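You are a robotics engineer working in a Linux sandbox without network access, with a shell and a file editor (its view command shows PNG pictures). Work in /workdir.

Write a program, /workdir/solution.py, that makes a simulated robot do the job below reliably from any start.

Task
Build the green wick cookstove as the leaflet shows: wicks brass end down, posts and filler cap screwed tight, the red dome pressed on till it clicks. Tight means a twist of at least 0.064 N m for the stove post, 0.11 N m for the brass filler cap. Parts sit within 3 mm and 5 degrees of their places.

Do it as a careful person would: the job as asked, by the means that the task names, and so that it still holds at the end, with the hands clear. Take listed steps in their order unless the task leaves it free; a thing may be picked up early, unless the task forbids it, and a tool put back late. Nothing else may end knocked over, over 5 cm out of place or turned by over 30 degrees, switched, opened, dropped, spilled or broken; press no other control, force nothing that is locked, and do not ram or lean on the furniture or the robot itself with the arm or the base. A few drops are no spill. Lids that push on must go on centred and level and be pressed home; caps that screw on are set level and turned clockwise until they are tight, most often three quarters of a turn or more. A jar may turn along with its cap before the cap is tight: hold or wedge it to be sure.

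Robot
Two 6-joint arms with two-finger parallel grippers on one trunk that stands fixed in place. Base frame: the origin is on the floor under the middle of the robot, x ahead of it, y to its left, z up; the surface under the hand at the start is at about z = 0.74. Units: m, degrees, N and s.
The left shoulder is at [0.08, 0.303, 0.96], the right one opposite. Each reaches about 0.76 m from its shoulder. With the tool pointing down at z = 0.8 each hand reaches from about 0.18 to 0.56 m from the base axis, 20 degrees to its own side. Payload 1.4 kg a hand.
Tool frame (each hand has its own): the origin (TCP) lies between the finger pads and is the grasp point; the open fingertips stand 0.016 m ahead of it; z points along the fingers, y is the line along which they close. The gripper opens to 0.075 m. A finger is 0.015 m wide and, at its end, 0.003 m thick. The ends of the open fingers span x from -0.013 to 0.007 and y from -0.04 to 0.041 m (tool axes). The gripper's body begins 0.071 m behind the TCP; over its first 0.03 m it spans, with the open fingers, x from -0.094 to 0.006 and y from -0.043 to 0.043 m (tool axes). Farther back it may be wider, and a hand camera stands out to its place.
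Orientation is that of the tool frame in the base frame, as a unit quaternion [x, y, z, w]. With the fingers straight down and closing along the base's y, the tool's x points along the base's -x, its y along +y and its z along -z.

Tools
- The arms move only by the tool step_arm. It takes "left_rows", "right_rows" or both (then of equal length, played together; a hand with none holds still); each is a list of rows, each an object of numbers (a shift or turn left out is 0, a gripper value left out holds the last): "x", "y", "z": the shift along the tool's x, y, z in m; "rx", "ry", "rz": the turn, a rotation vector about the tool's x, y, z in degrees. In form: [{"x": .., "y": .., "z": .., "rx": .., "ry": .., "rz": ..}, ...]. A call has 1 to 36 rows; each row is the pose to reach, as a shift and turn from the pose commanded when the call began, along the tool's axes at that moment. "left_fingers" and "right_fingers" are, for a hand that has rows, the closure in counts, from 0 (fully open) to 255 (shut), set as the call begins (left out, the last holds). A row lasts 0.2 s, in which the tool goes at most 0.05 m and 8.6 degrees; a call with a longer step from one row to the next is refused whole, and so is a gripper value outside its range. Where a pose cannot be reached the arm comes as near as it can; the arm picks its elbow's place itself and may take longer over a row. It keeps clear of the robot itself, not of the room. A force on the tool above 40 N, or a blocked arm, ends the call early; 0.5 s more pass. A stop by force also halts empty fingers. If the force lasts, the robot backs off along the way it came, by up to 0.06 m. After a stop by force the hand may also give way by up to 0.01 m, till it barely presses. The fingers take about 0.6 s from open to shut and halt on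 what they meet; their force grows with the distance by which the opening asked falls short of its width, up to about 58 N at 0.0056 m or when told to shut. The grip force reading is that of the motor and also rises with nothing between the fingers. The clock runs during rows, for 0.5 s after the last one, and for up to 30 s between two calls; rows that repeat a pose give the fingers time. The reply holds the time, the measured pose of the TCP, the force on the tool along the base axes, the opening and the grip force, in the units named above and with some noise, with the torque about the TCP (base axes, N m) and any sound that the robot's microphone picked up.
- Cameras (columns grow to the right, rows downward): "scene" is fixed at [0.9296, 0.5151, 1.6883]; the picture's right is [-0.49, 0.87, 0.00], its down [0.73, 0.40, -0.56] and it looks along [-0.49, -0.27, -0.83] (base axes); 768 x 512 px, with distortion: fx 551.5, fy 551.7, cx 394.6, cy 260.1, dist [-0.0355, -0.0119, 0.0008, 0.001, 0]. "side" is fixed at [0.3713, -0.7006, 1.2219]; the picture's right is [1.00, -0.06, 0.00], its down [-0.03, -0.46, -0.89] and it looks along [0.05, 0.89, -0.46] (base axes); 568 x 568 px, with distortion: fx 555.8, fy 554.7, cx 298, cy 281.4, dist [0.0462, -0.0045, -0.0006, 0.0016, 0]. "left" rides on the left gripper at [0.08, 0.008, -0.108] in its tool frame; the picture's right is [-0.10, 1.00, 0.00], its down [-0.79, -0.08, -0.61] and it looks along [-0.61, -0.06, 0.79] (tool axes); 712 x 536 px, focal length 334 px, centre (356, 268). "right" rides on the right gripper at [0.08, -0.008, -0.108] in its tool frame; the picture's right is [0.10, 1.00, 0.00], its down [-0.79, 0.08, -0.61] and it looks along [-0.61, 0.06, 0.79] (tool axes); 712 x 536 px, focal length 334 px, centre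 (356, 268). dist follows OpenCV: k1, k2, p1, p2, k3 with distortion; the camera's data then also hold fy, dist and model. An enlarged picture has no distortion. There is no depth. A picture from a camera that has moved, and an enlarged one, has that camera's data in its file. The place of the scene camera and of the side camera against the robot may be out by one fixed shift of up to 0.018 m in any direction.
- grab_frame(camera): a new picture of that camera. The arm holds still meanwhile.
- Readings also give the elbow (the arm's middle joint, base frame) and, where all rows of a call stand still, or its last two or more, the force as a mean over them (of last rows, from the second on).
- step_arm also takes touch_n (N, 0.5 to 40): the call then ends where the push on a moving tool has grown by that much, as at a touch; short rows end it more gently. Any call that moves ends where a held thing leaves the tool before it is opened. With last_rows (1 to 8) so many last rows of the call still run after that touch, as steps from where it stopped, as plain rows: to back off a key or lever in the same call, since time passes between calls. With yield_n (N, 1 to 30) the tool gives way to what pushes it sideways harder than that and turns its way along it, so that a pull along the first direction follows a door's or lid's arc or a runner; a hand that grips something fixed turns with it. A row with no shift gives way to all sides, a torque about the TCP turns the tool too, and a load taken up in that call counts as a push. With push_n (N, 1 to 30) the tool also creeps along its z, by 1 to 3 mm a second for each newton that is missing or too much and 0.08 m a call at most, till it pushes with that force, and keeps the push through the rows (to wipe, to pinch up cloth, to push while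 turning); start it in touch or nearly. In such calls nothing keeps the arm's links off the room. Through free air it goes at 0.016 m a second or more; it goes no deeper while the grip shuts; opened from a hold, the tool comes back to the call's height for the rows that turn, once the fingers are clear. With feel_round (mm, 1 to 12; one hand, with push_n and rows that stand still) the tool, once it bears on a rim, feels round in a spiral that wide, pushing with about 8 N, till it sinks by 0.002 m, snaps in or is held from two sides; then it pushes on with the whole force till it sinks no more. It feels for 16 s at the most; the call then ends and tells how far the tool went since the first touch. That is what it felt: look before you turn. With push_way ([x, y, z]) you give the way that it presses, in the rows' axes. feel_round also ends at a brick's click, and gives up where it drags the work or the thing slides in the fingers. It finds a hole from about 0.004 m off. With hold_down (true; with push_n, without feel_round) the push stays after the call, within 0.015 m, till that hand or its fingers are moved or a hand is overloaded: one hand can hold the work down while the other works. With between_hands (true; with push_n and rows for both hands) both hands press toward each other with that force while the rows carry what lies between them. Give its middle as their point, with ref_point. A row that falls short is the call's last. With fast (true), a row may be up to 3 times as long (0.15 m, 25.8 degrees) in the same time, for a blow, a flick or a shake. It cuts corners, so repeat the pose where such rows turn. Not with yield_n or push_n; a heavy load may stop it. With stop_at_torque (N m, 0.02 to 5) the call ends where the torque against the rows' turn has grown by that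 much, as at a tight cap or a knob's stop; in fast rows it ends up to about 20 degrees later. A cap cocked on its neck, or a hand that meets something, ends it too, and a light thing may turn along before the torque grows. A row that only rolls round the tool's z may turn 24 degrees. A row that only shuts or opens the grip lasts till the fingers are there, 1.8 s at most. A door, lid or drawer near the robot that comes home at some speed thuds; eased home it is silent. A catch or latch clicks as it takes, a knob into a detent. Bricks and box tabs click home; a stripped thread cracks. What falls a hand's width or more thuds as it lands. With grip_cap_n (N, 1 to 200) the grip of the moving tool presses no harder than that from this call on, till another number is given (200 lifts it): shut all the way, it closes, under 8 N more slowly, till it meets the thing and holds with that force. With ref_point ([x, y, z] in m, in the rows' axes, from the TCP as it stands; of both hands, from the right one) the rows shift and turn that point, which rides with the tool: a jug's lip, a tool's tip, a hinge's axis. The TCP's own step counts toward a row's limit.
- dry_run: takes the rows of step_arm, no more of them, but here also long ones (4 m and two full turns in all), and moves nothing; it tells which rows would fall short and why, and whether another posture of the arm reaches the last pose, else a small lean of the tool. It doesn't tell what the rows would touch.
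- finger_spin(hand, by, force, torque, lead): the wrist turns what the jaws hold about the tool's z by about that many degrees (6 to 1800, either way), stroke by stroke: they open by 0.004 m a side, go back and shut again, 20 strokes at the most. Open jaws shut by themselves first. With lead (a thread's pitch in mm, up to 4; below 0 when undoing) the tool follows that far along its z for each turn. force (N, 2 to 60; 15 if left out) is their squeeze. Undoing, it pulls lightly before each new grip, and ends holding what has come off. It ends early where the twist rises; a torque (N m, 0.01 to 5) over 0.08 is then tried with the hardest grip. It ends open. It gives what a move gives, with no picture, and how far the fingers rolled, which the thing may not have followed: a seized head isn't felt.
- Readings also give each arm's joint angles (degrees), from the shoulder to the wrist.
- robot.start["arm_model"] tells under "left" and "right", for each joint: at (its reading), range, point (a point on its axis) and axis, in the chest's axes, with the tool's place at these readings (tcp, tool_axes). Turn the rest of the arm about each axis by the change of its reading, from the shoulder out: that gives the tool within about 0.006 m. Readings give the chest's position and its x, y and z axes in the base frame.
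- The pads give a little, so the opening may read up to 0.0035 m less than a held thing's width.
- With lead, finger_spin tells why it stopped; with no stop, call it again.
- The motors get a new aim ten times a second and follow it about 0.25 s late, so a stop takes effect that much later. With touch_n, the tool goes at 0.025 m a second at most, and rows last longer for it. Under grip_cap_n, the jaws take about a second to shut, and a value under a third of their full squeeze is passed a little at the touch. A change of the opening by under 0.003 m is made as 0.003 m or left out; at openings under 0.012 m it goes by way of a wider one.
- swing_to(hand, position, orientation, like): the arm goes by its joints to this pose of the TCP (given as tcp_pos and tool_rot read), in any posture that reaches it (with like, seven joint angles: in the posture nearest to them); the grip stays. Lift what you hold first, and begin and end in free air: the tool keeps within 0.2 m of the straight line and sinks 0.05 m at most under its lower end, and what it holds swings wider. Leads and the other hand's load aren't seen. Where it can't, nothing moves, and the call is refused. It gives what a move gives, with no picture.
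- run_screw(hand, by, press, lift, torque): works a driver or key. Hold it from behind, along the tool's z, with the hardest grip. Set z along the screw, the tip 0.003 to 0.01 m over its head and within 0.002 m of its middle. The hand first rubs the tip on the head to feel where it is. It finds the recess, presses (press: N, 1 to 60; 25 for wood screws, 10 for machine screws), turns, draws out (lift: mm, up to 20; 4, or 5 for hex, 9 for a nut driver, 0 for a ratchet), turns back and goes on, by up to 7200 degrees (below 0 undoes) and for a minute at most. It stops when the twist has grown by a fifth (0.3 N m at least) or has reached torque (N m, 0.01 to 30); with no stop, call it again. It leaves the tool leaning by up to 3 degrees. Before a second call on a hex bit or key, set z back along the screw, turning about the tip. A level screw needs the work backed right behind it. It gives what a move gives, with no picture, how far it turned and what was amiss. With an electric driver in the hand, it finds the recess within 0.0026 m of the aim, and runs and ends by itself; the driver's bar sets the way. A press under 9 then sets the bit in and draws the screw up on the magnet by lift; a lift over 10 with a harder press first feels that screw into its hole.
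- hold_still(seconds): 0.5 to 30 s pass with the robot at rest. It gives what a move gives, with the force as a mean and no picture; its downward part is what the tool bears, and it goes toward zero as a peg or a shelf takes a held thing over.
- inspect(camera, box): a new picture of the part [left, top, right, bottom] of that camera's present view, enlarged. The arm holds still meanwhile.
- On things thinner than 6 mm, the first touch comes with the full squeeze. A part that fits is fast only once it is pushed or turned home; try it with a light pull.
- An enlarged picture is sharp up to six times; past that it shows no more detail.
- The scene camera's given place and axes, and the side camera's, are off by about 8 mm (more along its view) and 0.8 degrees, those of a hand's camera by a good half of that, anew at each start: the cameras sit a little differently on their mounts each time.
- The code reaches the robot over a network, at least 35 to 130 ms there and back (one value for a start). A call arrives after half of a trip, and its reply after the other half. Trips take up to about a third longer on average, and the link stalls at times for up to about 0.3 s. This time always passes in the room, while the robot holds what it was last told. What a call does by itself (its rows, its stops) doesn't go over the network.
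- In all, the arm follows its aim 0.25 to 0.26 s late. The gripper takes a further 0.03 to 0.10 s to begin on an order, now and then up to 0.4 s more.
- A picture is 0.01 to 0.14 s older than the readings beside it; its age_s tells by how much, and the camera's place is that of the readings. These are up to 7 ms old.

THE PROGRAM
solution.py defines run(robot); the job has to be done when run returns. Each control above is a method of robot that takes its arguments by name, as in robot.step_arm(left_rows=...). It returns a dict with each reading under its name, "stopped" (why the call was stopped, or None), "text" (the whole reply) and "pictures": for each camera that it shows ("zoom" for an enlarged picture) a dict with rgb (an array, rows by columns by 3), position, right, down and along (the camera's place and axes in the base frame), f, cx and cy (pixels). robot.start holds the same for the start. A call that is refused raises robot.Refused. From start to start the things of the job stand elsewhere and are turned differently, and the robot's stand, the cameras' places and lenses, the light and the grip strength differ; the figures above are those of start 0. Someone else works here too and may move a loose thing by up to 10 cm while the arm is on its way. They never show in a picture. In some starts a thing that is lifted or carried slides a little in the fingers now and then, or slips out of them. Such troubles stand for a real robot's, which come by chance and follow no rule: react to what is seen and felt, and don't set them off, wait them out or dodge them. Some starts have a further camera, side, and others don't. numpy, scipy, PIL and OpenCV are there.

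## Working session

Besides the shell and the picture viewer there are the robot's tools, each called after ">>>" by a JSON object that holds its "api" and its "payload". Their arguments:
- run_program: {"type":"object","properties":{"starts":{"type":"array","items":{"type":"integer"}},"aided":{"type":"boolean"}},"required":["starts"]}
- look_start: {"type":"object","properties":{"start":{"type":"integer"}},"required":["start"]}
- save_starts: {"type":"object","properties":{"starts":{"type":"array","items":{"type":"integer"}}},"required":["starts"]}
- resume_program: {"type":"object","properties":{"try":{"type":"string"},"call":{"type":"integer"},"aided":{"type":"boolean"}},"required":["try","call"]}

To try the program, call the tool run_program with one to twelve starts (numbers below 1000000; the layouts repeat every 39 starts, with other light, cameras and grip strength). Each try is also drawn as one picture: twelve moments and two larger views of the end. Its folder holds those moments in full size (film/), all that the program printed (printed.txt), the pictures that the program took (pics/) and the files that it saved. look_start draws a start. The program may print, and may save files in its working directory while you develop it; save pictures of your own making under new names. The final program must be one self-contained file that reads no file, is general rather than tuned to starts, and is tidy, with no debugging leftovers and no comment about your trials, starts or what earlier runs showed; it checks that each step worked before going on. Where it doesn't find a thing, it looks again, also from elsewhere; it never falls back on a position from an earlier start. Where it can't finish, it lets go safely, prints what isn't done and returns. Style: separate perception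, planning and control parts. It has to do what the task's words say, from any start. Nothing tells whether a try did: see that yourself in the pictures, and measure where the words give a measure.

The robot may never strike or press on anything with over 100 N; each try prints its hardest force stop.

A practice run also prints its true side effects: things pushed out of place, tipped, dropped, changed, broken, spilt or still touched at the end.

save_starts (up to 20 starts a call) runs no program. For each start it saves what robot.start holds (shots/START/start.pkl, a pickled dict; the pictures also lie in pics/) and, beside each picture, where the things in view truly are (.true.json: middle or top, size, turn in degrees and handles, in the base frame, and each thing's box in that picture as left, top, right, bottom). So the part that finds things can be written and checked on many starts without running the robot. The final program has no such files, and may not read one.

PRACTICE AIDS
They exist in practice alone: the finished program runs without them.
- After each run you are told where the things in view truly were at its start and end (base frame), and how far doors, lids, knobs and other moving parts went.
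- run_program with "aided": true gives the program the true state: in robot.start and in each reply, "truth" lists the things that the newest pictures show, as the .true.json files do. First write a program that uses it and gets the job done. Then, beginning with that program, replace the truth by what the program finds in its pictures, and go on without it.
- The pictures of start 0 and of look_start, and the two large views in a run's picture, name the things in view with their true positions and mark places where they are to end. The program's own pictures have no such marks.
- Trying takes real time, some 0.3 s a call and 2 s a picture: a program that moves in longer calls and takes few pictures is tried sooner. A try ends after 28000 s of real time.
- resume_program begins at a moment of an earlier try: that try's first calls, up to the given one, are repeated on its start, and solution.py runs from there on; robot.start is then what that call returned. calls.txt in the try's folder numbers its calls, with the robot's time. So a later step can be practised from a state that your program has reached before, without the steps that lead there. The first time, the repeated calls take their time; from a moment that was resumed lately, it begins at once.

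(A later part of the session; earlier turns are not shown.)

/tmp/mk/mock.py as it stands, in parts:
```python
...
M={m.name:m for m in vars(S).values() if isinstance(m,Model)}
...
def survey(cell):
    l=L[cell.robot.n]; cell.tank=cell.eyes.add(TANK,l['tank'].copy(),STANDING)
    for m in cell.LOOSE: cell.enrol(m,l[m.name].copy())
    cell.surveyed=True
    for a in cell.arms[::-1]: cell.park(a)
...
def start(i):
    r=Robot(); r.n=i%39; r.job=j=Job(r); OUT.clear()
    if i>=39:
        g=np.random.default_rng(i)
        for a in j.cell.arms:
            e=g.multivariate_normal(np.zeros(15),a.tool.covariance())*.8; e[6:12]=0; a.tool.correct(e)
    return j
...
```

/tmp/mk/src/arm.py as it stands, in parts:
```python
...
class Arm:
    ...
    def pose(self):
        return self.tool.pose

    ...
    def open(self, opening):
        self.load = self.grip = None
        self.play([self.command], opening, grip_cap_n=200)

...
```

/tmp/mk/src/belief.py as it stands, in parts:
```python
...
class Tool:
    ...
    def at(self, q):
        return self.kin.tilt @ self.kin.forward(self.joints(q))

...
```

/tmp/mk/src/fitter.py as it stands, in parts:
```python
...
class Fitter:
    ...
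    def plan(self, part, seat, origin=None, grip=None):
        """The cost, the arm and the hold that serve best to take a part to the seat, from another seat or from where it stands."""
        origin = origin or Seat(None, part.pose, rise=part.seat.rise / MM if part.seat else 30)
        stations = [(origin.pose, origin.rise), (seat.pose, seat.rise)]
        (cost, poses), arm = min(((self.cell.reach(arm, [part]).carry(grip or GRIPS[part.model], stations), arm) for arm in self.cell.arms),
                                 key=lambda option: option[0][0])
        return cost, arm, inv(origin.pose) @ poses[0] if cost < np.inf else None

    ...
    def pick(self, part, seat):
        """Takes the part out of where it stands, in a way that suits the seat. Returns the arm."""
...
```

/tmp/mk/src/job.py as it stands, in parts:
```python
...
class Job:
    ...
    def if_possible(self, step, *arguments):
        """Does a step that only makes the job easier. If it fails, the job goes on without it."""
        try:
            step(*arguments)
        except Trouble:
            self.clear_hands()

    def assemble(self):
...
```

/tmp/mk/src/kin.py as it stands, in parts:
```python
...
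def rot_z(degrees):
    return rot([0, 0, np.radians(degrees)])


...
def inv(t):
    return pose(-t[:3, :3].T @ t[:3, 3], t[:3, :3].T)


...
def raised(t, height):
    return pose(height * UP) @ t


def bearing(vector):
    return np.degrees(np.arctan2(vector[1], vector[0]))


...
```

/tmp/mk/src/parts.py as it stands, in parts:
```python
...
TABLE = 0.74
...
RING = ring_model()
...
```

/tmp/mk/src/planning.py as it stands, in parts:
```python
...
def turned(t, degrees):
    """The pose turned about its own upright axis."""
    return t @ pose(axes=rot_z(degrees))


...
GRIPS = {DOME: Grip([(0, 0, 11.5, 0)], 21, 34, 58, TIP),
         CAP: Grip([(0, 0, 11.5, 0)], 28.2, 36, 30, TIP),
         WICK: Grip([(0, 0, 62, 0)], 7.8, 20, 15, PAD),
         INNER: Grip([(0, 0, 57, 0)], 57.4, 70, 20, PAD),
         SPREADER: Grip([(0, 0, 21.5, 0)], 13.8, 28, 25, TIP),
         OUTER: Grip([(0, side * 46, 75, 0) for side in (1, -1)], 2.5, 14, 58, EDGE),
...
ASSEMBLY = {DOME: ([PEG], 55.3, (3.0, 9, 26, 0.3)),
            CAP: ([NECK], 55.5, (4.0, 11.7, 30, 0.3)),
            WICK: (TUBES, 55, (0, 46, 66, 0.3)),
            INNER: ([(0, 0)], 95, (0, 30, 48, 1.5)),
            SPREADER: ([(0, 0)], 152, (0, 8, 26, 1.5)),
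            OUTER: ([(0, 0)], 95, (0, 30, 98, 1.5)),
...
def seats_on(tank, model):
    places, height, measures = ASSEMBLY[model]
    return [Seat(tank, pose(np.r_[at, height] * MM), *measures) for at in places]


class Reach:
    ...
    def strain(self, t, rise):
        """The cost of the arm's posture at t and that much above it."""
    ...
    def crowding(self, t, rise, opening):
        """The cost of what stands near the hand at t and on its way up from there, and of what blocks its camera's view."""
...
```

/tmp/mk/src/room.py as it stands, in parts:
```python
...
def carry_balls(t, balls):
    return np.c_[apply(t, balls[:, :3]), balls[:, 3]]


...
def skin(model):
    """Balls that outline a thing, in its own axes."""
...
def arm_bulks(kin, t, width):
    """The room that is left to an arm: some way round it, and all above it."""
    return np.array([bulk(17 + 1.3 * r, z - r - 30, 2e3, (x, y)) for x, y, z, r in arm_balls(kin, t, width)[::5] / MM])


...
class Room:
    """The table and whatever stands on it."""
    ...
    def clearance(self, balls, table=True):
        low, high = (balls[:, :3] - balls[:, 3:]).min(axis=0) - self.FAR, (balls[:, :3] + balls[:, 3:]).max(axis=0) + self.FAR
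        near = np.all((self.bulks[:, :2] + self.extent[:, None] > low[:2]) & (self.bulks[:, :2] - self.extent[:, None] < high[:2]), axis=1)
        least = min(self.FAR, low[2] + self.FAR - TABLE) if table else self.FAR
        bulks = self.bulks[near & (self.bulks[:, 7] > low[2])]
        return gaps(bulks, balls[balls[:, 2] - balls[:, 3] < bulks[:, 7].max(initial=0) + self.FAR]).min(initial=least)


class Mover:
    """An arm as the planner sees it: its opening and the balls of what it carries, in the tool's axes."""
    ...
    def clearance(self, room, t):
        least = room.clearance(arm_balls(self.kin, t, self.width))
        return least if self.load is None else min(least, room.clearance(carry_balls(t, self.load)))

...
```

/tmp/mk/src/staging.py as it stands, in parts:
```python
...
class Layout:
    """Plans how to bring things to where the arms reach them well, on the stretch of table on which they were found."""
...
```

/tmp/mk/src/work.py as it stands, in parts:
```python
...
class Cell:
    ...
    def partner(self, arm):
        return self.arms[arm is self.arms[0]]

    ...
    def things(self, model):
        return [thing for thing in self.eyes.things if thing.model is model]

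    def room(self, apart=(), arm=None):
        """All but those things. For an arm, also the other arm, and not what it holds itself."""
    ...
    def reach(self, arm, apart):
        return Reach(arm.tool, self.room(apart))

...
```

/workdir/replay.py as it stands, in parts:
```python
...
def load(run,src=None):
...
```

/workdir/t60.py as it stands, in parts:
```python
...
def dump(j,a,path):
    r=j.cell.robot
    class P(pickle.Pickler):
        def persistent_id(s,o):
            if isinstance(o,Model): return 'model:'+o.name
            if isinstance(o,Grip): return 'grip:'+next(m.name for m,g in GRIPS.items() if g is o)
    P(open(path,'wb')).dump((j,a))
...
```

```bash
cd /workdir && cat mock.py mockall.sh build.py rep.py src/exp0.py
```

```text
# offline kinematic mock: python mock.py START... (perfect perception; prints plans, troubles, collisions)
import sys,os,time,pickle,importlib.util,numpy as np
from build import build
src=build(); S=type(sys)('sol'); sys.modules['sol']=S
OUT=[]; VERB='-v' in sys.argv
def debug(tag,*a):
    if tag in('PLAN','TWIST','TROUBLE','TOW','STAGE','TOWED','HANDOVER') or (tag=='travel' and a[2] is None):
        OUT.append((tag,)+a)
        if VERB: print(tag,*(a if tag!='travel' else (a[0].side,a[0].pose[:3,3],a[1][:3,3])),flush=True)
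S.debug=debug; S.U=np.r_[[1e3]*3,[57.3]*3]
open('/tmp/mock_%d.py'%os.getpid(),'w').write(src)
exec(compile(src,'/tmp/mock_%d.py'%os.getpid(),'exec'),S.__dict__)
from sol import *
np.set_printoptions(precision=3,suppress=True,linewidth=200)
M={m.name:m for m in vars(S).values() if isinstance(m,Model)}
L=pickle.load(open('/workdir/v/layouts.pkl','rb'))
class Robot:
    Refused=KeyboardInterrupt
    def __init__(s):
        s.K={k:Kinematics(k) for k in('left','right')}; s.cmd={'left':pose([.3,.34,1.03],tool_axes(0,0)),'right':pose([.274,-.0075,.98],tool_axes(0,0))}
        s.w={k:.075 for k in s.K}; s.now=dict(s.cmd); s.fz=0; s.tz=0; s.job=None; s.seat=None; s.turned={}; s.rows=s.calls=s.pics=0; s.worst=[]
        s.start=s.reply(); s.start['pictures']={k:s.pic(k) for k in s.K}
    def pic(s,k,box=None):
        t=s.now[k]@s.K[k].camera_mount(); f,cx,cy=334,356,268
        if box is not None: z=712/(box[2]-box[0]); f,cx,cy=f*z,(cx-box[0])*z,(cy-box[1])*z
        return dict(rgb=np.zeros((536,712,3),np.uint8),f=f,cx=cx,cy=cy,position=t[:3,3],right=t[:3,0],down=t[:3,1],along=t[:3,2])
    def reply(s,text='',stopped=None):
        r=dict(text=text,stopped=stopped)
        for k,K in s.K.items():
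            q=K.inverse(s.now[k])[0]
            r.update({k+'_tcp_pos':s.now[k][:3,3],k+'_joint angles':[-K.sign*q[0],q[1],0,q[2],q[3],90+K.sign*q[4],K.sign*q[5]],k+'_grip_width':s.w[k],k+'_wrist_force':[0,0,s.fz],k+'_ft_torque':[0,0,s.tz]})
        return r
    def grab_frame(s,camera): s.pics+=1; return dict(pictures={camera:s.pic(camera)})
    def inspect(s,camera,box): s.pics+=1; return dict(pictures={'zoom':s.pic(camera,box)})
    def step_arm(s,**o):
        k='left' if 'left_rows' in o else 'right'; K=s.K[k]; cell=s.job.cell; A=next(a for a in cell.arms if a.side==k); s.calls+=1; s.rows+=len(o[k+'_rows'])+2.5
        if k+'_fingers' in o: s.w[k]=A.grip.thickness if o[k+'_fingers']==255 else .075*(1-o[k+'_fingers']/255)
        c0=last=s.cmd[k]; text=''; stopped=None; s.fz=s.tz=0
        gripped=[] if A.grip is None else [min([t for t in cell.eyes.things if A.grip in [GRIPS.get(t.model)]+HITCHES.get(t.model,[])],key=lambda t:np.linalg.norm(outline(t)-A.pose[:3,3],axis=1).min())]
        room=cell.room(gripped); B=cell.partner(A); bb=arm_balls(B.kin,B.pose,s.w[B.side])[::3]
        assert 1<=len(o[k+'_rows'])<=36
        for w in o[k+'_rows']:
            t=nudge(c0,np.r_[[w['x'],w['y'],w['z']],np.radians([w['rx'],w['ry'],w['rz']])]); d=offset(last,t)
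            assert np.linalg.norm(d[:3])<.05*(3 if o.get('fast') else 1) and np.degrees(np.linalg.norm(d[3:]))<8.6*(3 if o.get('fast') else 1),d
            q,sl=K.inverse(t)
            if sl<0 or np.any(q<K.LOW-2) or np.any(q>K.HIGH+2): text='out of reach'; OUT.append(('REACH',k,sl,q)); break
            last=t; ab=arm_balls(K,A.tool.at(q),s.w[k]); c=room.clearance(ab)
            if c<-0.001: OUT.append(('HIT',k,round(c*1e3,1),t[:3,3])); S.debug('HIT',k,t)
            c=(np.linalg.norm(ab[::3,None,:3]-bb[:,:3],axis=2)-ab[::3,3:]-bb[:,3]).min()
            if c<0.01: OUT.append(('ARMS',k,round(c*1e3,1)))
        s.cmd[k]=s.now[k]=last
        if A.load is not None and s.seat is not None:
            aside,h,_=s.seat.miss(A.tool.at(K.inverse(last)[0])@A.load.local)
            if aside<.004 and h<s.seat.rest: s.fz=(s.seat.rest-h)*1000; s.now[k]=raised(last,s.seat.rest-h); text='snap' if s.fz>4.2 else ''
        if A.load is None and A.grip is not None and gripped[0].model in THREADS:
            p=gripped[0]; s.turned[p]=s.turned.get(p,0)-np.degrees(rotvec(last[:3,:3]@c0[:3,:3].T)[2])
            if s.turned[p]>THREADS[p.model][1]: s.tz=.3; p.local[2,3]=p.seat.local[2,3]
        return s.reply(text,stopped)
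def survey(cell):
    l=L[cell.robot.n]; cell.tank=cell.eyes.add(TANK,l['tank'].copy(),STANDING)
    for m in cell.LOOSE: cell.enrol(m,l[m.name].copy())
    cell.surveyed=True
    for a in cell.arms[::-1]: cell.park(a)
def observe(eyes,views,thing,widely=False):
    n=max(len(visible_edges(v.picture,thing.model.solids,inv(v.camera)@thing.pose,eyes.screens(v,thing.model,thing.pose,[thing]))) for v in views)
    return Fit(thing.pose,score=.8*(n>=15),count=n)
def hunt(cell,model,spots,apart=(),**o):
    for arm in sorted(cell.arms,key=lambda arm:(arm.load is not None,np.linalg.norm(spots[0]-arm.kin.base))):
        if cell.face(arm,spots[0],0.38,lean=20): break
    return standing(next(t for t in apart if t.model is model).pose)
place=Fitter.place
def placing(f,arm,seat):
    f.cell.robot.seat=seat
    try: return place(f,arm,seat)
    finally: f.cell.robot.seat=None
Arm.loaded=lambda a,t,p,f:a.as_read(raised(t,f[2]/1e4))
Eyes.follow_slide=lambda *a:None
Cell.survey=survey; Eyes.observe=observe; Cell.hunt=hunt; Fitter.place=placing
def start(i):
    r=Robot(); r.n=i%39; r.job=j=Job(r); OUT.clear()
    if i>=39:
        g=np.random.default_rng(i)
        for a in j.cell.arms:
            e=g.multivariate_normal(np.zeros(15),a.tool.covariance())*.8; e[6:12]=0; a.tool.correct(e)
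    return j
def report(i,j,t0):
    r=j.cell.robot; t=j.cell.tank.pose; s=[]
    plans={}
    for o in OUT:
        if o[0]=='PLAN': plans[o[1]]=max(plans.get(o[1],0),o[4]) if o[1]=='wick' else (plans[o[1]]+'/' if o[1] in plans else '')+o[2][0].upper()+str(o[4])
    print('%2d'%i,'(%d)'%(i%39),'done',len(j.done),'tank %.0f %.0f %.0f in %.0f'%(t[0,3]*1e3,t[1,3]*1e3,bearing(t[:3,0]),j.layout.inset(t[None,:2,3])[0]*1e3),
      'tow',''.join(o[1][0]+str(o[4]) for o in OUT if o[0]=='TOW'),'HANDOVER'*any(o[0]=='HANDOVER' for o in OUT),'stage',''.join(o[1].split()[-1][0] for o in OUT if o[0]=='STAGE'),
      'lean',' '.join('%s%s'%(k.split()[0][0] if 'sleeve' in k else k.split()[-1][:2],v) for k,v in plans.items()),
      'twist',' '.join('%d/%d%s'%(o[3],o[5],'!'*bool(o[6])) for o in OUT if o[0]=='TWIST'),'calls %d pics %d %.0fs cpu %.0f'%(r.calls,r.pics,r.rows*.2,time.time()-t0),flush=True)
    bad=[o for o in OUT if o[0] in('TROUBLE','HIT','ARMS','REACH')]; seen={}
    for o in bad: seen.setdefault((o[0],str(o[1])),[]).append(o)
    for k,v in seen.items(): print('     ',len(v),'x',*min(v,key=lambda o:o[2] if len(o)>2 else 0),flush=True)
if __name__=='__main__':
    for i in [int(a) for a in sys.argv[1:] if a[0]!='-']:
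        t0=time.time(); j=start(i)
        if '-a' in sys.argv: j.assemble=lambda:0
        j.run(); report(i,j,t0)
export OMP_NUM_THREADS=1 OPENBLAS_NUM_THREADS=1
echo "$@" | tr ' ' '\n' | xargs -P2 -I{} sh -c 'python mock.py {} > /tmp/mk_{}.txt 2>&1'
for i in "$@"; do sed 's/Not done.*//' /tmp/mk_$i.txt | tail -8; done
import sys,re,os
CORE=[n for n in 'head kin shapes parts vision belief finding room planning staging arm eyes work fitter job'.split() if os.path.exists(f'src/{n}.py')]
PARTS=dict(kin="Geometry",vision="Perception",room="Planning",arm="Control")
def build(extra=(),core=CORE,strip=False):
    imports=[]; body=[]; head=''
    for n in list(core)+list(extra):
        s=open(f'src/{n}.py').read()
        if n=='head': head=s; continue
        keep=[]
        for l in s.split('\n'):
            if re.match(r'from \w+ import \*',l): continue
            if re.match(r'(import |from \S+ import )',l):
                if l not in imports: imports.append(l)
                continue
            keep.append(l)
        if not extra and strip: keep=[l for l in keep if not l.strip().startswith('debug(')]
        title=PARTS.get(n)
        body.append(('# %s %s\n\n'%(title,'-'*(117-len(title))) if title else '')+'\n'.join(keep).strip('\n'))
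    imports.sort(key=lambda l:(l.startswith('from'),l))
    return head+'\n'.join(imports)+'\n\n\n'+'\n\n\n'.join(body)+'\n'
if __name__=='__main__':
    open('solution.py','w').write(build(sys.argv[1:],strip=True)); os.system('python -m py_compile solution.py && wc -l solution.py')
import sys,re,glob
# compact report of runs: python rep.py 029 ...
for run in sys.argv[1:]:
    for d in sorted(glob.glob(f'runs/{run}*')):
        print('==',d,open(d+'/printed.txt').read()[-300:].strip()); line=''; scr=''; low={}
        for l in open(d+'/dev.txt'):
            m=re.match(r'\[(\d+) \d+ \d+\] (.*)',l)
            if not m: continue
            n,r=m.groups()
            if r.startswith('PLAN'): line+=' |%s %s'%(n,r[5:].replace('right','R').replace('left','L'))
            elif r.startswith('obs'):
                k=re.match(r'obs (.*) f\d+ score ([\d.-]+) n(\d+)',r)
                if float(k[2])<.5 and int(k[3])>25: line+=' ?%s:%s'%(k[1].split()[-1][:3],k[2][1:])
            elif r.startswith('twists'): scr=scr[-24:]+r[7:]
            elif r.startswith('screwed'): last=r
            elif r.startswith('SEATED'):
                v=re.findall(r'-?\d+\.?\d*',r)
                line+=' -> %s'%' '.join('%.1f'%float(x) for x in v)+('' if 'True' in r else ' UNSEEN')
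                if scr: line+=' '+last+scr; scr=''
                if 'wick' not in r or len(line)>200: print(line); line=''
            elif re.match('TROUBLE|WIDE|TWIST|STOPPED|FOUND|NO R|TOW|STAGE|HOP|SLID|LYING|HAND|EXC',r): line+=' [%s %s]'%(n,r[:150].replace('array',''))
        print(line)
def run(robot):
    robot = Recorder(robot)
    try:
        test(robot)
    except Exception:
        _tb.print_exc(file=__import__('sys').stdout)
    finally:
        robot.save()


def test(robot):
    Job(robot).run()
```

```bash
cd /workdir && cat src/room.py | sed -n 1,212p
```

```text
from finding import *
import itertools


def balls_along(corners, radius, gap):
    """Balls (x, y, z, radius) along a chain of corners, all in mm."""
    corners = np.array(corners, float)
    points = [np.linspace(a, b, int(np.linalg.norm(b - a) / gap) + 2) for a, b in zip(corners, corners[1:])]
    return np.c_[np.concatenate(points), np.full(sum(map(len, points)), radius)] * MM


@lru_cache(maxsize=None)
def finger_balls(width):
    """Balls that outline the fingers, in the tool's axes, for an opening in whole mm."""
    chains = [([(7, 0, -13), (7, 0, 16), (-5, 0, 16), (-15, 0, 6), (-28, 0, -13)], 3), ([(7, 6.5, -13), (7, 2, 16), (-5, 2, 16), (-28, 4, -13)], 3),
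              ([(7, 0, -13), (7, 0, -66)], 7), ([(7, 6.5, -13), (7, 16, -35), (7, 34, -66)], 7),
              ([(-28, 2, -13), (-36, 2, -25), (-80, 5, -66)], 7), ([(-10, 6, -13), (-20, 13, -35), (-45, 28, -66)], 7)]
    one = np.concatenate([balls_along(corners, 0, gap) for corners, gap in chains]) + [0, width * MM / 2, 0, 0]
    return np.r_[one, one * [1, -1, 1, 1]]


def body_balls():
    """Balls that outline the gripper's rail, motor and camera, in the tool's axes."""
    chains = [balls_along([(-2, -62, z), (-2, 62, z), (-86, 45, z), (-86, -45, z), (-2, -62, z)], 9, 12) for z in (-74, -93)]
    chains += [balls_along([(-44, 0, -95), (-44, 0, -170)], 34, 20), balls_along([(-10, 0, -128), (80, 0, -128)], 12, 14)]
    return np.concatenate(chains + [balls_along([(90, -8, -121), (90, 8, -121)], 24, 20)])


BODY_BALLS = body_balls()
TRUNK = [bulk(0, 820, 895, (35, 0), half=(125, 425)), bulk(45, 895, 1800, (-40, 0))] + [bulk(62, 895, 1020, (60, y)) for y in (-300, 300)]


def carry_balls(t, balls):
    return np.c_[apply(t, balls[:, :3]), balls[:, 3]]


@lru_cache(maxsize=None)
def skin(model):
    """Balls that outline a thing, in its own axes."""
    rings = []
    for x, y, half_x, half_y, _, radius, low, high, turn in model.bulks:
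        count = 4 * int(radius / 0.0064 + 1)
        around = np.array([polar(1, a) for a in (np.arange(count) + 0.5) * 360 / count])
        outline = (around * radius + np.sign(around) * (half_x, half_y)) @ rot([0, 0, turn])[:2, :2].T + (x, y)
        rings += [np.c_[outline, np.full(len(outline), z), np.zeros(len(outline))] for z in np.linspace(low, high, int((high - low) / 0.02) + 2)]
    return np.concatenate(rings)


def outline(thing):
    return apply(thing.pose, skin(thing.model)[:, :3])


def arm_balls(kin, t, width):
    """Balls that outline the hand, the wrist and the forearm when the tool is at t."""
    elbow, pitch, yaw = kin.frames(kin.inverse(t)[0])[0][2:5]
    links = np.r_[np.linspace(elbow, pitch, 7), np.linspace(pitch, yaw, 3)]
    return np.r_[carry_balls(t, np.r_[finger_balls(int(np.ceil(width / MM))), BODY_BALLS]), np.c_[links, np.full(len(links), 0.045)]]


def arm_bulks(kin, t, width):
    """The room that is left to an arm: some way round it, and all above it."""
    return np.array([bulk(17 + 1.3 * r, z - r - 30, 2e3, (x, y)) for x, y, z, r in arm_balls(kin, t, width)[::5] / MM])


def bulks_at(model, t):
    """The room that a thing takes when it stands upright at pose t."""
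    bulks = model.bulks.copy()
    bulks[:, :2] = apply(t, np.c_[bulks[:, :2], np.zeros(len(bulks))])[:, :2]
    bulks[:, 6:8] += t[2, 3]
    bulks[:, 8] += np.radians(bearing(t[:3, 0]))
    return bulks


def gaps(bulks, balls):
    """The distance from each ball to the nearest of the bulks."""
    x, y, half_x, half_y, bore, radius, floor, top, turn = bulks.T[:, :, None]
    dx, dy, c, s = balls[:, 0] - x, balls[:, 1] - y, np.cos(turn), np.sin(turn)
    out = np.hypot(np.maximum(np.abs(c * dx + s * dy) - half_x, 0), np.maximum(np.abs(c * dy - s * dx) - half_y, 0))
    side, over = np.maximum(out - radius, bore - out), np.maximum(floor - balls[:, 2], balls[:, 2] - top)
    distance = np.hypot(np.maximum(side, 0), np.maximum(over, 0)) + np.minimum(np.maximum(side, over), 0)
    return distance.min(axis=0, initial=1.0) - balls[:, 3]


class Room:
    """The table and whatever stands on it."""
    FAR = 0.05

    def __init__(self, many):
        self.bulks = np.concatenate([np.zeros((0, 9))] + list(many))
        self.extent = np.hypot(self.bulks[:, 2], self.bulks[:, 3]) + self.bulks[:, 5]

    def plus(self, *many):
        return Room([self.bulks, *many])

    def clearance(self, balls, table=True):
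        low, high = (balls[:, :3] - balls[:, 3:]).min(axis=0) - self.FAR, (balls[:, :3] + balls[:, 3:]).max(axis=0) + self.FAR
        near = np.all((self.bulks[:, :2] + self.extent[:, None] > low[:2]) & (self.bulks[:, :2] - self.extent[:, None] < high[:2]), axis=1)
        least = min(self.FAR, low[2] + self.FAR - TABLE) if table else self.FAR
        bulks = self.bulks[near & (self.bulks[:, 7] > low[2])]
        return gaps(bulks, balls[balls[:, 2] - balls[:, 3] < bulks[:, 7].max(initial=0) + self.FAR]).min(initial=least)


class Mover:
    """An arm as the planner sees it: its opening and the balls of what it carries, in the tool's axes."""
    CRUISE = 0.125

    def __init__(self, tool, width, load=None):
        self.tool, self.kin, self.width, self.load = tool, tool.kin, width, load

    def stretch(self, t, margin=3.0):
        """How much more the arm could stretch at this pose (m); below 0 where it cannot take the pose."""
        (q, slack), camera = self.kin.inverse(t), apply(t, CAMERA)
        clear_of_trunk = np.linalg.norm((camera - self.kin.base)[:2]) > 0.1 + margin / 100 and camera[0] > 0.09 + margin / 50
        if slack < 0 or not clear_of_trunk:
            return -1.0
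        read, read_slack = self.kin.inverse(pose(-self.tool.shift) @ t)
        read -= self.tool.lasting
        inside = np.all(np.minimum(q + 2, read) > self.kin.LOW + margin) and np.all(np.maximum(q - 2, read) < self.kin.HIGH - margin)
        return slack - 1.6 * max(0.0, slack - read_slack) if inside and abs(q[0]) < 100 and q[2] < 150 else -1.0

    def clearance(self, room, t):
        least = room.clearance(arm_balls(self.kin, t, self.width))
        return least if self.load is None else min(least, room.clearance(carry_balls(t, self.load)))

    def passes(self, room, poses, gap, slack=0.001):
        return all(self.stretch(t) > slack for t in poses) and all(self.clearance(room, t) > gap for t in poses)

    def sweep(self, a, b):
        """Poses from a to b that swing round the shoulder."""
        spoke_a, spoke_b = a[:3, 3] - self.kin.base, b[:3, 3] - self.kin.base
        about = lambda degrees: pose(self.kin.base) @ pose(axes=rot_z(degrees)) @ pose(-self.kin.base)
        swing = wrap(bearing(spoke_b) - bearing(spoke_a))
        back = about(-swing) @ b
        count = int(max(np.linalg.norm(spoke_b - spoke_a) / 0.02, np.degrees(np.linalg.norm(offset(a, back)[3:])) / 5)) + 1
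        return [about(swing * share) @ blend(a, back, share) for share in np.arange(1, count + 1) / count]

    def drawn_in(self, t, height, pull):
        """The pose lifted to that height and drawn toward the shoulder, at least by pull and as far as reach demands."""
        inward = unit((self.kin.base - t[:3, 3]) * [1, 1, 0])
        poses = [pose(inward * d) @ raised(t, max(0.0, height - t[2, 3])) for d in pull + np.arange(0, 0.2, 0.01)]
        t = next((p for p in poses if self.kin.inverse(p)[1] > 0.008 + max(0.0, 1.6 * inward @ self.tool.shift)), poses[0])
        bent = max(0.0, self.tool.reading(t)[3] - 78) * (self.load is None)
        return t @ pose(axes=rot([0, -np.radians(bent), 0]))

    def column(self, t, height):
        """The highest pose within reach straight above t, up to that height."""
        rises = itertools.takewhile(lambda h: self.stretch(raised(t, h), 1.0) > 0.003, np.arange(0.005, height - t[2, 3], 0.005))
        return raised(t, max(rises, default=0.0))

    def way_out(self, room, t, height):
        """Poses that lead the open fingers up to that height, and backward as far as reach demands and the room allows."""
        back, poses = pose(0.01 * unit(t[:3, 0] * [1, 1, 0])), [self.column(t, height)]
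        while poses[-1][2, 3] < height - 0.008 and len(poses) < 8 and self.passes(room, [back @ poses[-1]], 3 * MM):
            poses.append(self.column(back @ poses[-1], height))
        return poses

    def through(self, stops):
        return [t for a, b in zip(stops, stops[1:]) if not np.allclose(a, b) for t in self.sweep(a, b)] or stops[-1:]

    def detour(self, start, goal, free):
        """Grows trees of random moves from both ends till a free move joins them. Returns the poses on that way, or None."""
        random, trees = np.random.default_rng(0), ([[start]], [[goal]])
        for k in range(900):
            near, far = trees[k % 2], trees[1 - k % 2]
            path = near[random.integers(len(near))]
            shift, (turn, nod) = random.normal([0, 0, 0.015], 0.04), random.normal(0, [14, 0.12])
            t = pose(path[-1][:3, 3] + shift, rot_z(turn) @ path[-1][:3, :3] @ rot([0, nod, 0]))
            if free(self.sweep(path[-1], t)):
                near.append(path + [t])
                other = min(far, key=lambda p: np.linalg.norm((p[-1] - t)[:3, 3]))
                if free(self.sweep(t, other[-1])):
                    rest, stops = (near[-1] + other[::-1])[::-1 if k % 2 else 1][1:], [start]
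                    while rest:
                        far = next((i for i in range(len(rest) - 1, 0, -1) if free(self.sweep(stops[-1], rest[i]))), 0)
                        stops, rest = stops + [rest[far]], rest[far + 1:]
                    return self.through(stops)
        return None

    def route(self, room, start, goal, wander=False):
        """Poses that lead from start to goal clear of everything, or None: up, across and down, or else by any detour."""
        ends = [(t[:3, 3], self.clearance(room, t)) for t in (start, goal)]
        if ends[1][1] <= 0 or self.stretch(goal, 0) <= 0:
            return None

        def free(poses, gap):
            needed = lambda t: min(gap, *(least - 0.001 + 0.1 * np.linalg.norm(t[:3, 3] - at) for at, least in ends))
            return all(self.stretch(t, 0) > 0 for t in poses) and all(self.clearance(room, t) >= needed(t) for t in poses)

        if wander:
            return self.detour(start, goal, lambda poses: free(poses, 0.005))
        heights = min(start[2, 3], goal[2, 3]) + np.arange(0, 0.32, 0.03)
        if np.linalg.norm((goal - start)[:2, 3]) > 0.06:
            cruise = TABLE + self.CRUISE + (0 if self.load is None else -np.min(self.load[:, :3] @ goal[2, :3]))
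            heights = sorted(heights, key=lambda h: h - cruise if h > cruise else 1 + cruise - h)
        for gap, pull, height in itertools.product((0.015, 0.007), (0.0, 0.06, 0.14), heights):
            poses = self.through([start, self.column(start, height), self.drawn_in(start, height, pull),
                                  self.drawn_in(goal, height, pull), self.column(goal, height), goal])
            if free(poses, gap):
                return poses
        return None

    def vantages(self, room, point, distance, lean=25, veer=0):
        """Tool poses whose camera shows the point in front of the fingers, those nearest to the wish first."""
        toward = bearing(point - self.kin.base)
        wishes = itertools.product(distance * np.array([1, 1.2, 1.45, 1.8, 2.3]), range(-5, 66, 10), range(-90, 91, 15), (20, 12, 28))
        cost = lambda w: abs(np.log(w[0] / distance)) * 3 + abs(w[1] - lean) / 25 + abs(w[2] - veer) / 35 + abs(w[3] - 20) / 12
        for far, leaning, veering, early in sorted(wishes, key=cost):
            axes = tool_axes(toward + veering, leaning)
            ray = tool_axes(toward + veering, leaning + CAMERA_PITCH - early)[:, 2]
            t = pose(point - far * ray - axes @ CAMERA, axes)
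            if self.passes(room, [t], 0.025, 0.006):
                yield t
```

```bash
cd /workdir && cat > t90.py <<'E'
import sys; sys.argv=['x']
from mock import *
import mock
j=start(70); t0=time.time()
j.cell.survey(); j.layout=Layout(j.cell.eyes.things); j.seats={m:seats_on(j.cell.tank,m) for m in ASSEMBLY}
mock.VERB=True
j.if_possible(j.arrange)
j.to_do=lambda:[m for m,(p,_,_) in ASSEMBLY.items() for _ in p][len(j.done):-1]
j.assemble(); del j.to_do
pickle.dump(j,open('/tmp/j70.pkl','wb'))
print(time.time()-t0)
E
OMP_NUM_THREADS=1 python t90.py 2>&1 | tail -40
```

```text
STAGE flame spreader [0.476 0.598]
PLAN flame spreader left 0.14 16 -14
TOW tank left [-76. -44.] 31 [(array([0.679, 0.152]), -11), (array([0.523, 0.134]), -23)]
TOWED [ 0. -0.  0.  0.  0.  0.] [0.523 0.134] -23
TOW tank left [80. 46.] 27 [(array([0.523, 0.134]), -23), (array([0.524, 0.159]), -1)]
TOWED [-0. -0.  0.  0.  0.  0.] [0.524 0.159] -1
STAGE red dome [ 0.456 -0.062]
PLAN red dome right 1.69 36 30
PLAN red dome left 2.59 24 -40
PLAN filler cap right 1.47 32 30
TWIST filler cap left 14 0.022 60 
PLAN wick left 0.46 24 -1
PLAN wick left 0.45 20 9
PLAN wick left 0.5 20 9
PLAN wick left 0.51 16 -1
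PLAN wick left 0.46 16 19
PLAN wick left 0.32 16 9
PLAN wick left 0.36 16 9
PLAN wick left 0.3 20 19
PLAN inner sleeve left 1.49 36 26
PLAN flame spreader left 0.19 20 40
STAGE outer sleeve [0.516 0.558]
PLAN outer sleeve left 9.83 72 12
PLAN outer sleeve left 0.68 24 20
TOW pot ring right [81. 47.] 43 [(array([ 0.745, -0.197]), 108), (array([ 0.652, -0.154]), 102)]
TOWED [ 26.155 -29.048   0.      0.      0.     24.002] [ 0.675 -0.122] 126
STAGE post [0.446 0.117]
PLAN post right 0.92 32 15
PLAN post left 0.12 20 -21
TWIST post left 14 0.1 120 
STAGE post [0.446 0.117]
PLAN post right 0.9 32 15
PLAN post left 1.04 32 -21
TWIST post left 34 0.1 70 
PLAN post right 0.85 32 15
TWIST post left 14 0.1 120 
PLAN heat shield left 2.09 40 -3
127.41049933433533
```

```bash
cd /workdir && cat > t91.py <<'E'
import sys; sys.argv=['x']
from mock import *
import mock
import __main__; __main__.Robot=mock.Robot
j=pickle.load(open('/tmp/j70.pkl','rb')); mock.VERB=True; t0=time.time()
j.if_possible(j.tow_ring)
ring=j.cell.things(RING)[0]; seat=j.seats[RING][0]; f=j.fitter; c=j.cell
print('ring',ring.pose[:3,3],bearing(ring.pose[:3,0]),f.plan(ring,seat)[0])
for a in c.arms:
    print(a.side,[(lean,[round(c.reach(a,[ring]).at(seat.pose,h,GRIPS[RING],seat.rise)[0],2) for h in GRIPS[RING].holds(lean)]) for lean in range(12,70,8)])
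    print(a.side,[(lean,[round(c.reach(a,[ring]).at(ring.pose,h,GRIPS[RING],.03)[0],2) for h in GRIPS[RING].holds(lean)]) for lean in range(12,70,8)])
j.if_possible(j.fetch,ring,seat)
arm=f.pick(ring,seat)
pickle.dump(j,open('/tmp/j70b.pkl','wb'))
print(arm.side,inv(ring.local))
me,other=c.reach(arm,[ring]),c.reach(c.partner(arm),[ring]); part=ring
grip, options = GRIPS[part.model], []
holds = [(cost + lean / 40, turned(np.eye(4), turn) @ hold) for lean in (20, 28, 36, 48) for hold in grip.holds(lean)
         for cost in [other.at(seat.pose, hold, grip, seat.rise)[0]] if cost < np.inf for turn in grip.turns]
print(len(holds))
for x, y, z, turn in itertools.product((0.36, 0.42, 0.48), (-0.12, -0.04, 0.04), (0.12, 0.19, 0.26), range(0, 360, 20)):
    place = pose([x, y, TABLE + z], rot_z(turn))
    cost = me.strain(place @ inv(part.local), 0.05) + 3 * z - 3 * x
    if cost < 1 and me.room.clearance(carry_balls(place, skin(part.model))) > 0.025:
        options += [(cost + more + other.strain(place @ hold, 0.07), place, hold) for more, hold in holds]
options=[o for o in options if o[0]<np.inf]; print(len(options))
for cost, place, hold in sorted(options, key=lambda option: option[0])[:40]:
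    mine, its = place @ inv(part.local), place @ hold
    beside = Room([arm_bulks(me.kin, mine, grip.opening)])
    print(round(cost,2),place[:3,3],round(bearing(place[:3,0])),round(me.crowding(mine, 0.05, grip.opening),2),round(other.crowding(its, 0.07, 0.05),2),[round(Mover(other.tool, 0.05).clearance(beside, raised(its, height)),3) for height in (0, 0.07)])
E
OMP_NUM_THREADS=1 python t91.py 2>&1 | tail -70
```

```text
Traceback (most recent call last):
  File "/workdir/t91.py", line 6, in <module>
    j.if_possible(j.tow_ring)
    ~~~~~~~~~~~~~^^^^^^^^^^^^
  File "/tmp/mock_11479.py", line 2441, in if_possible
    step(*arguments)
    ~~~~^^^^^^^^^^^^
  File "/tmp/mock_11479.py", line 2422, in tow_ring
    ring = self.cell.things(RING)[0]
           ~~~~~~~~~~~~~~~~~~~~~~^^^
IndexError: list index out of range
```

```bash
cd /workdir && cat src/devrec.py; cat dbg.py | head -30
```

```text
import pickle as _pickle, time as _time, traceback as _tb
np.set_printoptions(precision=2, suppress=True, linewidth=220)
U = np.r_[[1e3] * 3, [57.3] * 3]
REC = None
T0 = _time.time()
_DEV = open('dev.txt', 'w')


def dev(*a):
    print(*a, file=_DEV, flush=True)


class Recorder:
    """Development only: logs every call."""
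    def __init__(self, robot):
        global REC
        REC = self
        self._r = robot
        self.start = robot.start
        self.Refused = robot.Refused
        self.log = []
        self.n = 0
        self.truth = robot.start.get('truth', [])
        with open('start.pkl', 'wb') as f: _pickle.dump(robot.start, f)

    def __getattr__(self, name):
        if name.startswith('_'): raise AttributeError(name)
        f = getattr(self._r, name)
        def call(**kw):
            r = f(**kw)
            self.n += 1
            self.truth = r.get('truth', self.truth)
            self.log.append((name, kw, {k: v for k, v in r.items() if k != 'pictures'},
                             {c: {k: v for k, v in p.items() if k != 'rgb'} for c, p in r.get('pictures', {}).items()}))
            return r
        return call

    def note(self, tag, data):
        self.log.append(('note', tag, data, None))

    def save(self):
        with open('log.pkl', 'wb') as f:
            _pickle.dump(self.log, f)


def extra(A):
    return [l for l in A.text.split('\n') if not l.startswith(('left_', 'right_', 'chest', 'clock', 'left joints', 'right joints'))]


def debug(tag, *a):
    n = '[%d %.0f %.0f]' % (REC.n, _time.process_time(), _time.time() - T0) if REC else ''
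    if tag == 'observe':
        thing, view, fit = a
        t = inv(view.camera) @ thing.pose
        dev(n, 'obs', thing.model.name, 'fix' if view.frame.parent is None else 'own' if thing.parent is view.frame.parent else 'L' if view.frame.parent.kin.sign > 0 else 'R', 'f%.0f' % view.picture.f, '%.2f/%.2f n%d' % (fit.score, fit.ends, fit.count), offset(t, fit.pose) * U)
        if REC: REC.note('observe', dict(n=REC.n, name=thing.model.name, expect=t, fit=fit.pose, score=fit.score, camera=view.camera, screens=[s[1] for s in view.screens]))
    elif tag == 'fingers':
        dev(n, 'fingers %.2f' % a[2].score, a[2].pose[:3, 3] * 1e3)
    elif tag == 'search':
        dev(n, 'search', a[0].name, ' | '.join('%.2f %.2f (%.0f %.0f)' % (o[0], r[1], *r[2][:2, 3] * 1e3) for o, r in zip(a[1], a[2])))
    elif tag == 'travel':
        if a[2] is None:
            dev(n, 'NO ROUTE', a[0].side, a[0].pose[:3, 3], a[1][:3, 3])
            if REC: checkpoint('noroute', (a[3], a[0], a[1]), 'nr_')
    elif tag == 'arm':
        A, t = a[1], a[2] if len(a) > 2 else None
        dev(n, a[0], 'w%.1f' % (A.width * 1e3), 'F', A.force, 'T', A.torque, '' if t is None else np.r_[A.pose[:3, 3] - t[:3, 3], rotvec(A.pose[:3, :3] @ t[:3, :3].T)] * U, A.stopped or '', extra(A) or '')
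    elif tag == 'rel':
        A, seat = a[1], a[2]; p = A.load.pose
        dev(n, a[0], 'miss', np.r_[p[:3, 3] - seat.pose[:3, 3], p[:2, 2]] * U[:5], 'F', A.force, 'w%.1f' % (A.width * 1e3), (A.stopped or '')[:60], extra(A) or '')
    elif tag == 'exception':
        dev(n, 'EXCEPTION', _tb.format_exc())
    elif tag == 'checkpoint':
        if REC: checkpoint(a[0], a[1])
    elif tag == 'truth':
        if REC and REC.truth: dev(n, 'truth', [(t['name'], t['centre'], t['yaw'], t['tilt']) for t in REC.truth if 'tank' in t['name'] or a[0].split()[-1] in t['name'] and t['centre'][2] > 0.79 and a[0] != 'wick'])
    else:
        dev(n, tag, *a)


def checkpoint(name, state, stem='ck_'):
    """Development only: saves the program's state, to resume from this call."""
    class P(_pickle.Pickler):
        def persistent_id(self, o):
            if o is REC: return 'robot'
            if isinstance(o, Model): return 'model:' + o.name
            if isinstance(o, Grip): return 'grip:' + next(m.name for m, g in GRIPS.items() if g is o)
            if isinstance(o, type) and globals().get(o.__name__) is o and o.__module__ == Cell.__module__: return 'class:' + o.__name__
    with open(stem + '%d.pkl' % REC.n, 'wb') as f: P(f).dump((REC.n, state))
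    dev('CHECKPOINT', name, REC.n)


def restore(path):
    models = {m.name: m for m in globals().values() if isinstance(m, Model)}
    class Un(_pickle.Unpickler):
        def persistent_load(self, k):
            return REC if k == 'robot' else models[k[6:]] if k[:6] == 'model:' else GRIPS[models[k[5:]]] if k[:5] == 'grip:' else globals()[k[6:]]
    n, state = Un(open(path, 'rb')).load()
    if REC: REC.n = n
    return state
from mock import *
def until(i,tag='travel',n=1):
    """runs the mock till the n-th debug of that tag"""
    j=start(i); c=[0]
    class Stop(Exception): pass
    def hook(t,*a):
        debug0(t,*a)
        if t==tag and (t!='travel' or a[2] is None):
            c[0]+=1
            if c[0]>=n: raise Stop(a)
    S.debug=hook
    try: j.run()
    except Stop as e: return j,e.args[0]
    finally: S.debug=debug0
debug0=S.debug
```

```bash
cd /workdir && cat > mk2.py <<'E'
import sys; sys.argv=sys.argv[:1]
from mock import *
import mock
def msave(j,path):
    class P(pickle.Pickler):
        def persistent_id(self,o):
            if isinstance(o,Model): return 'm:'+o.name
            if isinstance(o,Grip): return next(('g:'+m.name for m,g in GRIPS.items() if g is o),None)
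    P(open(path,'wb')).dump(j)
def mload(path):
    class Un(pickle.Unpickler):
        def persistent_load(self,k): return M[k[2:]] if k[0]=='m' else GRIPS[M[k[2:]]]
    return Un(open(path,'rb')).load()
def upto_ring(i):
    j=start(i)
    j.cell.survey(); j.layout=Layout(j.cell.eyes.things); j.seats={m:seats_on(j.cell.tank,m) for m in ASSEMBLY}
    j.if_possible(j.arrange)
    j.to_do=lambda:[m for m,(p,_,_) in ASSEMBLY.items() for _ in p][len(j.done):-1]
    j.assemble(); del j.to_do
    msave(j,'/tmp/j%d.pkl'%i); return j
E
export OMP_NUM_THREADS=1 OPENBLAS_NUM_THREADS=1
(python -c "
from mk2 import *
upto_ring(70)" & python -c "
from mk2 import *
upto_ring(109)"; wait)
sed -i '1,5d' t91.py && sed -i '1i from mk2 import *\nj=mload("/tmp/j70.pkl"); mock.VERB=True' t91.py && sed -i "s#pickle.dump(j,open('/tmp/j70b.pkl','wb'))#msave(j,'/tmp/j70b.pkl')#" t91.py && python t91.py 2>&1 | tail -60
```

```text
TOW pot ring right [81. 47.] 27 [(array([ 0.675, -0.122]), 126), (array([ 0.67 , -0.187]), 180)]
TOWED [0. 0. 0. 0. 0. 0.] [ 0.67  -0.187] 180
ring [ 0.67  -0.187  0.74 ] 179.97022414105984 inf
left [(12, [inf, np.float64(0.19)]), (20, [inf, np.float64(0.16)]), (28, [inf, np.float64(0.17)]), (36, [np.float64(1.08), np.float64(0.2)]), (44, [np.float64(1.21), np.float64(0.24)]), (52, [inf, np.float64(0.28)]), (60, [inf, np.float64(0.33)]), (68, [inf, np.float64(0.37)])]
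left [(12, [inf, inf]), (20, [inf, inf]), (28, [inf, inf]), (36, [inf, inf]), (44, [inf, inf]), (52, [inf, inf]), (60, [inf, inf]), (68, [inf, inf])]
right [(12, [inf, inf]), (20, [inf, inf]), (28, [inf, inf]), (36, [inf, inf]), (44, [inf, inf]), (52, [inf, inf]), (60, [inf, np.float64(2.63)]), (68, [inf, np.float64(2.17)])]
right [(12, [inf, inf]), (20, [inf, inf]), (28, [inf, np.float64(0.35)]), (36, [inf, np.float64(0.37)]), (44, [inf, np.float64(0.6)]), (52, [np.float64(1.99), np.float64(0.76)]), (60, [inf, inf]), (68, [inf, inf])]
PLAN pot ring right 0.99 24 30
right [[ 0.791  0.5   -0.352  0.049]
 [ 0.457 -0.866 -0.203  0.028]
 [-0.407  0.    -0.914  0.025]
 [ 0.     0.     0.     1.   ]]
18
374
0.22 [ 0.36 -0.04  0.86] -160 0.01 0.01 [np.float64(-0.042), np.float64(-0.042)]
0.23 [ 0.42 -0.04  0.86] -160 0.01 0.01 [np.float64(-0.042), np.float64(-0.042)]
0.3 [ 0.36 -0.12  0.86] -160 0.01 0.01 [np.float64(-0.042), np.float64(-0.042)]
0.35 [ 0.48 -0.04  0.86] -160 0.01 0.25 [np.float64(-0.042), np.float64(-0.042)]
0.44 [ 0.42 -0.04  0.86] -140 0.01 0.01 [np.float64(-0.042), np.float64(-0.042)]
0.44 [ 0.36 -0.04  0.86] -140 0.01 0.01 [np.float64(-0.042), np.float64(-0.042)]
0.44 [ 0.36 -0.04  0.93] -160 0.01 0.01 [np.float64(-0.042), np.float64(-0.042)]
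0.46 [ 0.48 -0.04  0.86] -140 0.01 0.01 [np.float64(-0.042), np.float64(-0.042)]
0.48 [ 0.42 -0.12  0.86] -160 0.01 0.01 [np.float64(-0.042), np.float64(-0.042)]
0.49 [ 0.36 -0.04  0.86] -160 0.01 0.01 [np.float64(-0.035), np.float64(-0.035)]
0.52 [ 0.42 -0.04  0.86] -160 0.01 0.01 [np.float64(-0.035), np.float64(-0.035)]
0.53 [ 0.42 -0.04  0.93] -160 0.01 0.01 [np.float64(-0.042), np.float64(-0.042)]
0.54 [ 0.36 -0.12  0.86] -160 0.01 0.01 [np.float64(-0.035), np.float64(-0.035)]
0.55 [ 0.48 -0.04  0.86] -160 0.01 0.15 [np.float64(-0.035), np.float64(-0.035)]
0.56 [ 0.42 -0.12  0.86] -160 0.01 0.01 [np.float64(-0.035), np.float64(-0.035)]
0.58 [ 0.36 -0.12  0.86] 180 0.01 0.01 [np.float64(-0.042), np.float64(-0.042)]
0.66 [ 0.48 -0.04  0.86] -140 0.01 0.01 [np.float64(-0.035), np.float64(-0.035)]
0.66 [ 0.42 -0.04  0.86] -140 0.01 0.01 [np.float64(-0.035), np.float64(-0.035)]
0.66 [ 0.36 -0.04  0.86] -140 0.01 0.01 [np.float64(-0.035), np.float64(-0.035)]
0.66 [ 0.36 -0.04  0.93] -140 0.01 0.01 [np.float64(-0.042), np.float64(-0.042)]
0.69 [ 0.42 -0.04  0.93] -140 0.01 0.01 [np.float64(-0.042), np.float64(-0.042)]
0.71 [0.36 0.04 1.  ] -140 0.01 0.01 [np.float64(-0.042), np.float64(-0.042)]
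0.71 [ 0.36 -0.04  0.93] -160 0.01 0.01 [np.float64(-0.035), np.float64(-0.035)]
0.74 [ 0.42 -0.04  0.93] -160 0.01 0.01 [np.float64(-0.035), np.float64(-0.035)]
0.76 [ 0.36 -0.12  0.93] -160 0.01 0.01 [np.float64(-0.035), np.float64(-0.035)]
0.79 [ 0.36 -0.04  0.86] -160 0.01 0.01 [np.float64(-0.033), np.float64(-0.033)]
0.79 [ 0.36 -0.12  0.86] -160 0.01 0.01 [np.float64(-0.033), np.float64(-0.033)]
0.83 [ 0.42 -0.12  0.86] -160 0.01 0.01 [np.float64(-0.033), np.float64(-0.033)]
0.84 [ 0.42 -0.04  0.86] 180 0.01 0.13 [np.float64(-0.042), np.float64(-0.042)]
0.84 [ 0.42 -0.04  0.86] -160 0.01 0.03 [np.float64(-0.033), np.float64(-0.033)]
0.86 [ 0.36 -0.04  0.86] 180 0.01 0.01 [np.float64(-0.042), np.float64(-0.042)]
0.87 [ 0.48 -0.12  0.86] -160 0.01 0.04 [np.float64(-0.033), np.float64(-0.033)]
0.87 [ 0.36 -0.04  0.93] -140 0.01 0.01 [np.float64(-0.035), np.float64(-0.035)]
0.87 [ 0.36 -0.12  0.93] -160 0.01 0.01 [np.float64(-0.042), np.float64(-0.042)]
0.88 [ 0.42 -0.04  0.93] -140 0.01 0.01 [np.float64(-0.035), np.float64(-0.035)]
0.88 [ 0.48 -0.04  0.86] -160 0.01 0.08 [np.float64(-0.033), np.float64(-0.033)]
0.89 [ 0.36 -0.04  0.86] -140 0.01 0.01 [np.float64(-0.033), np.float64(-0.033)]
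0.89 [ 0.42 -0.04  0.86] -140 0.01 0.01 [np.float64(-0.033), np.float64(-0.033)]
0.89 [ 0.36 -0.12  0.86] 180 0.01 0.01 [np.float64(-0.035), np.float64(-0.035)]
0.89 [ 0.48 -0.04  0.86] -140 0.01 0.03 [np.float64(-0.033), np.float64(-0.033)]
```

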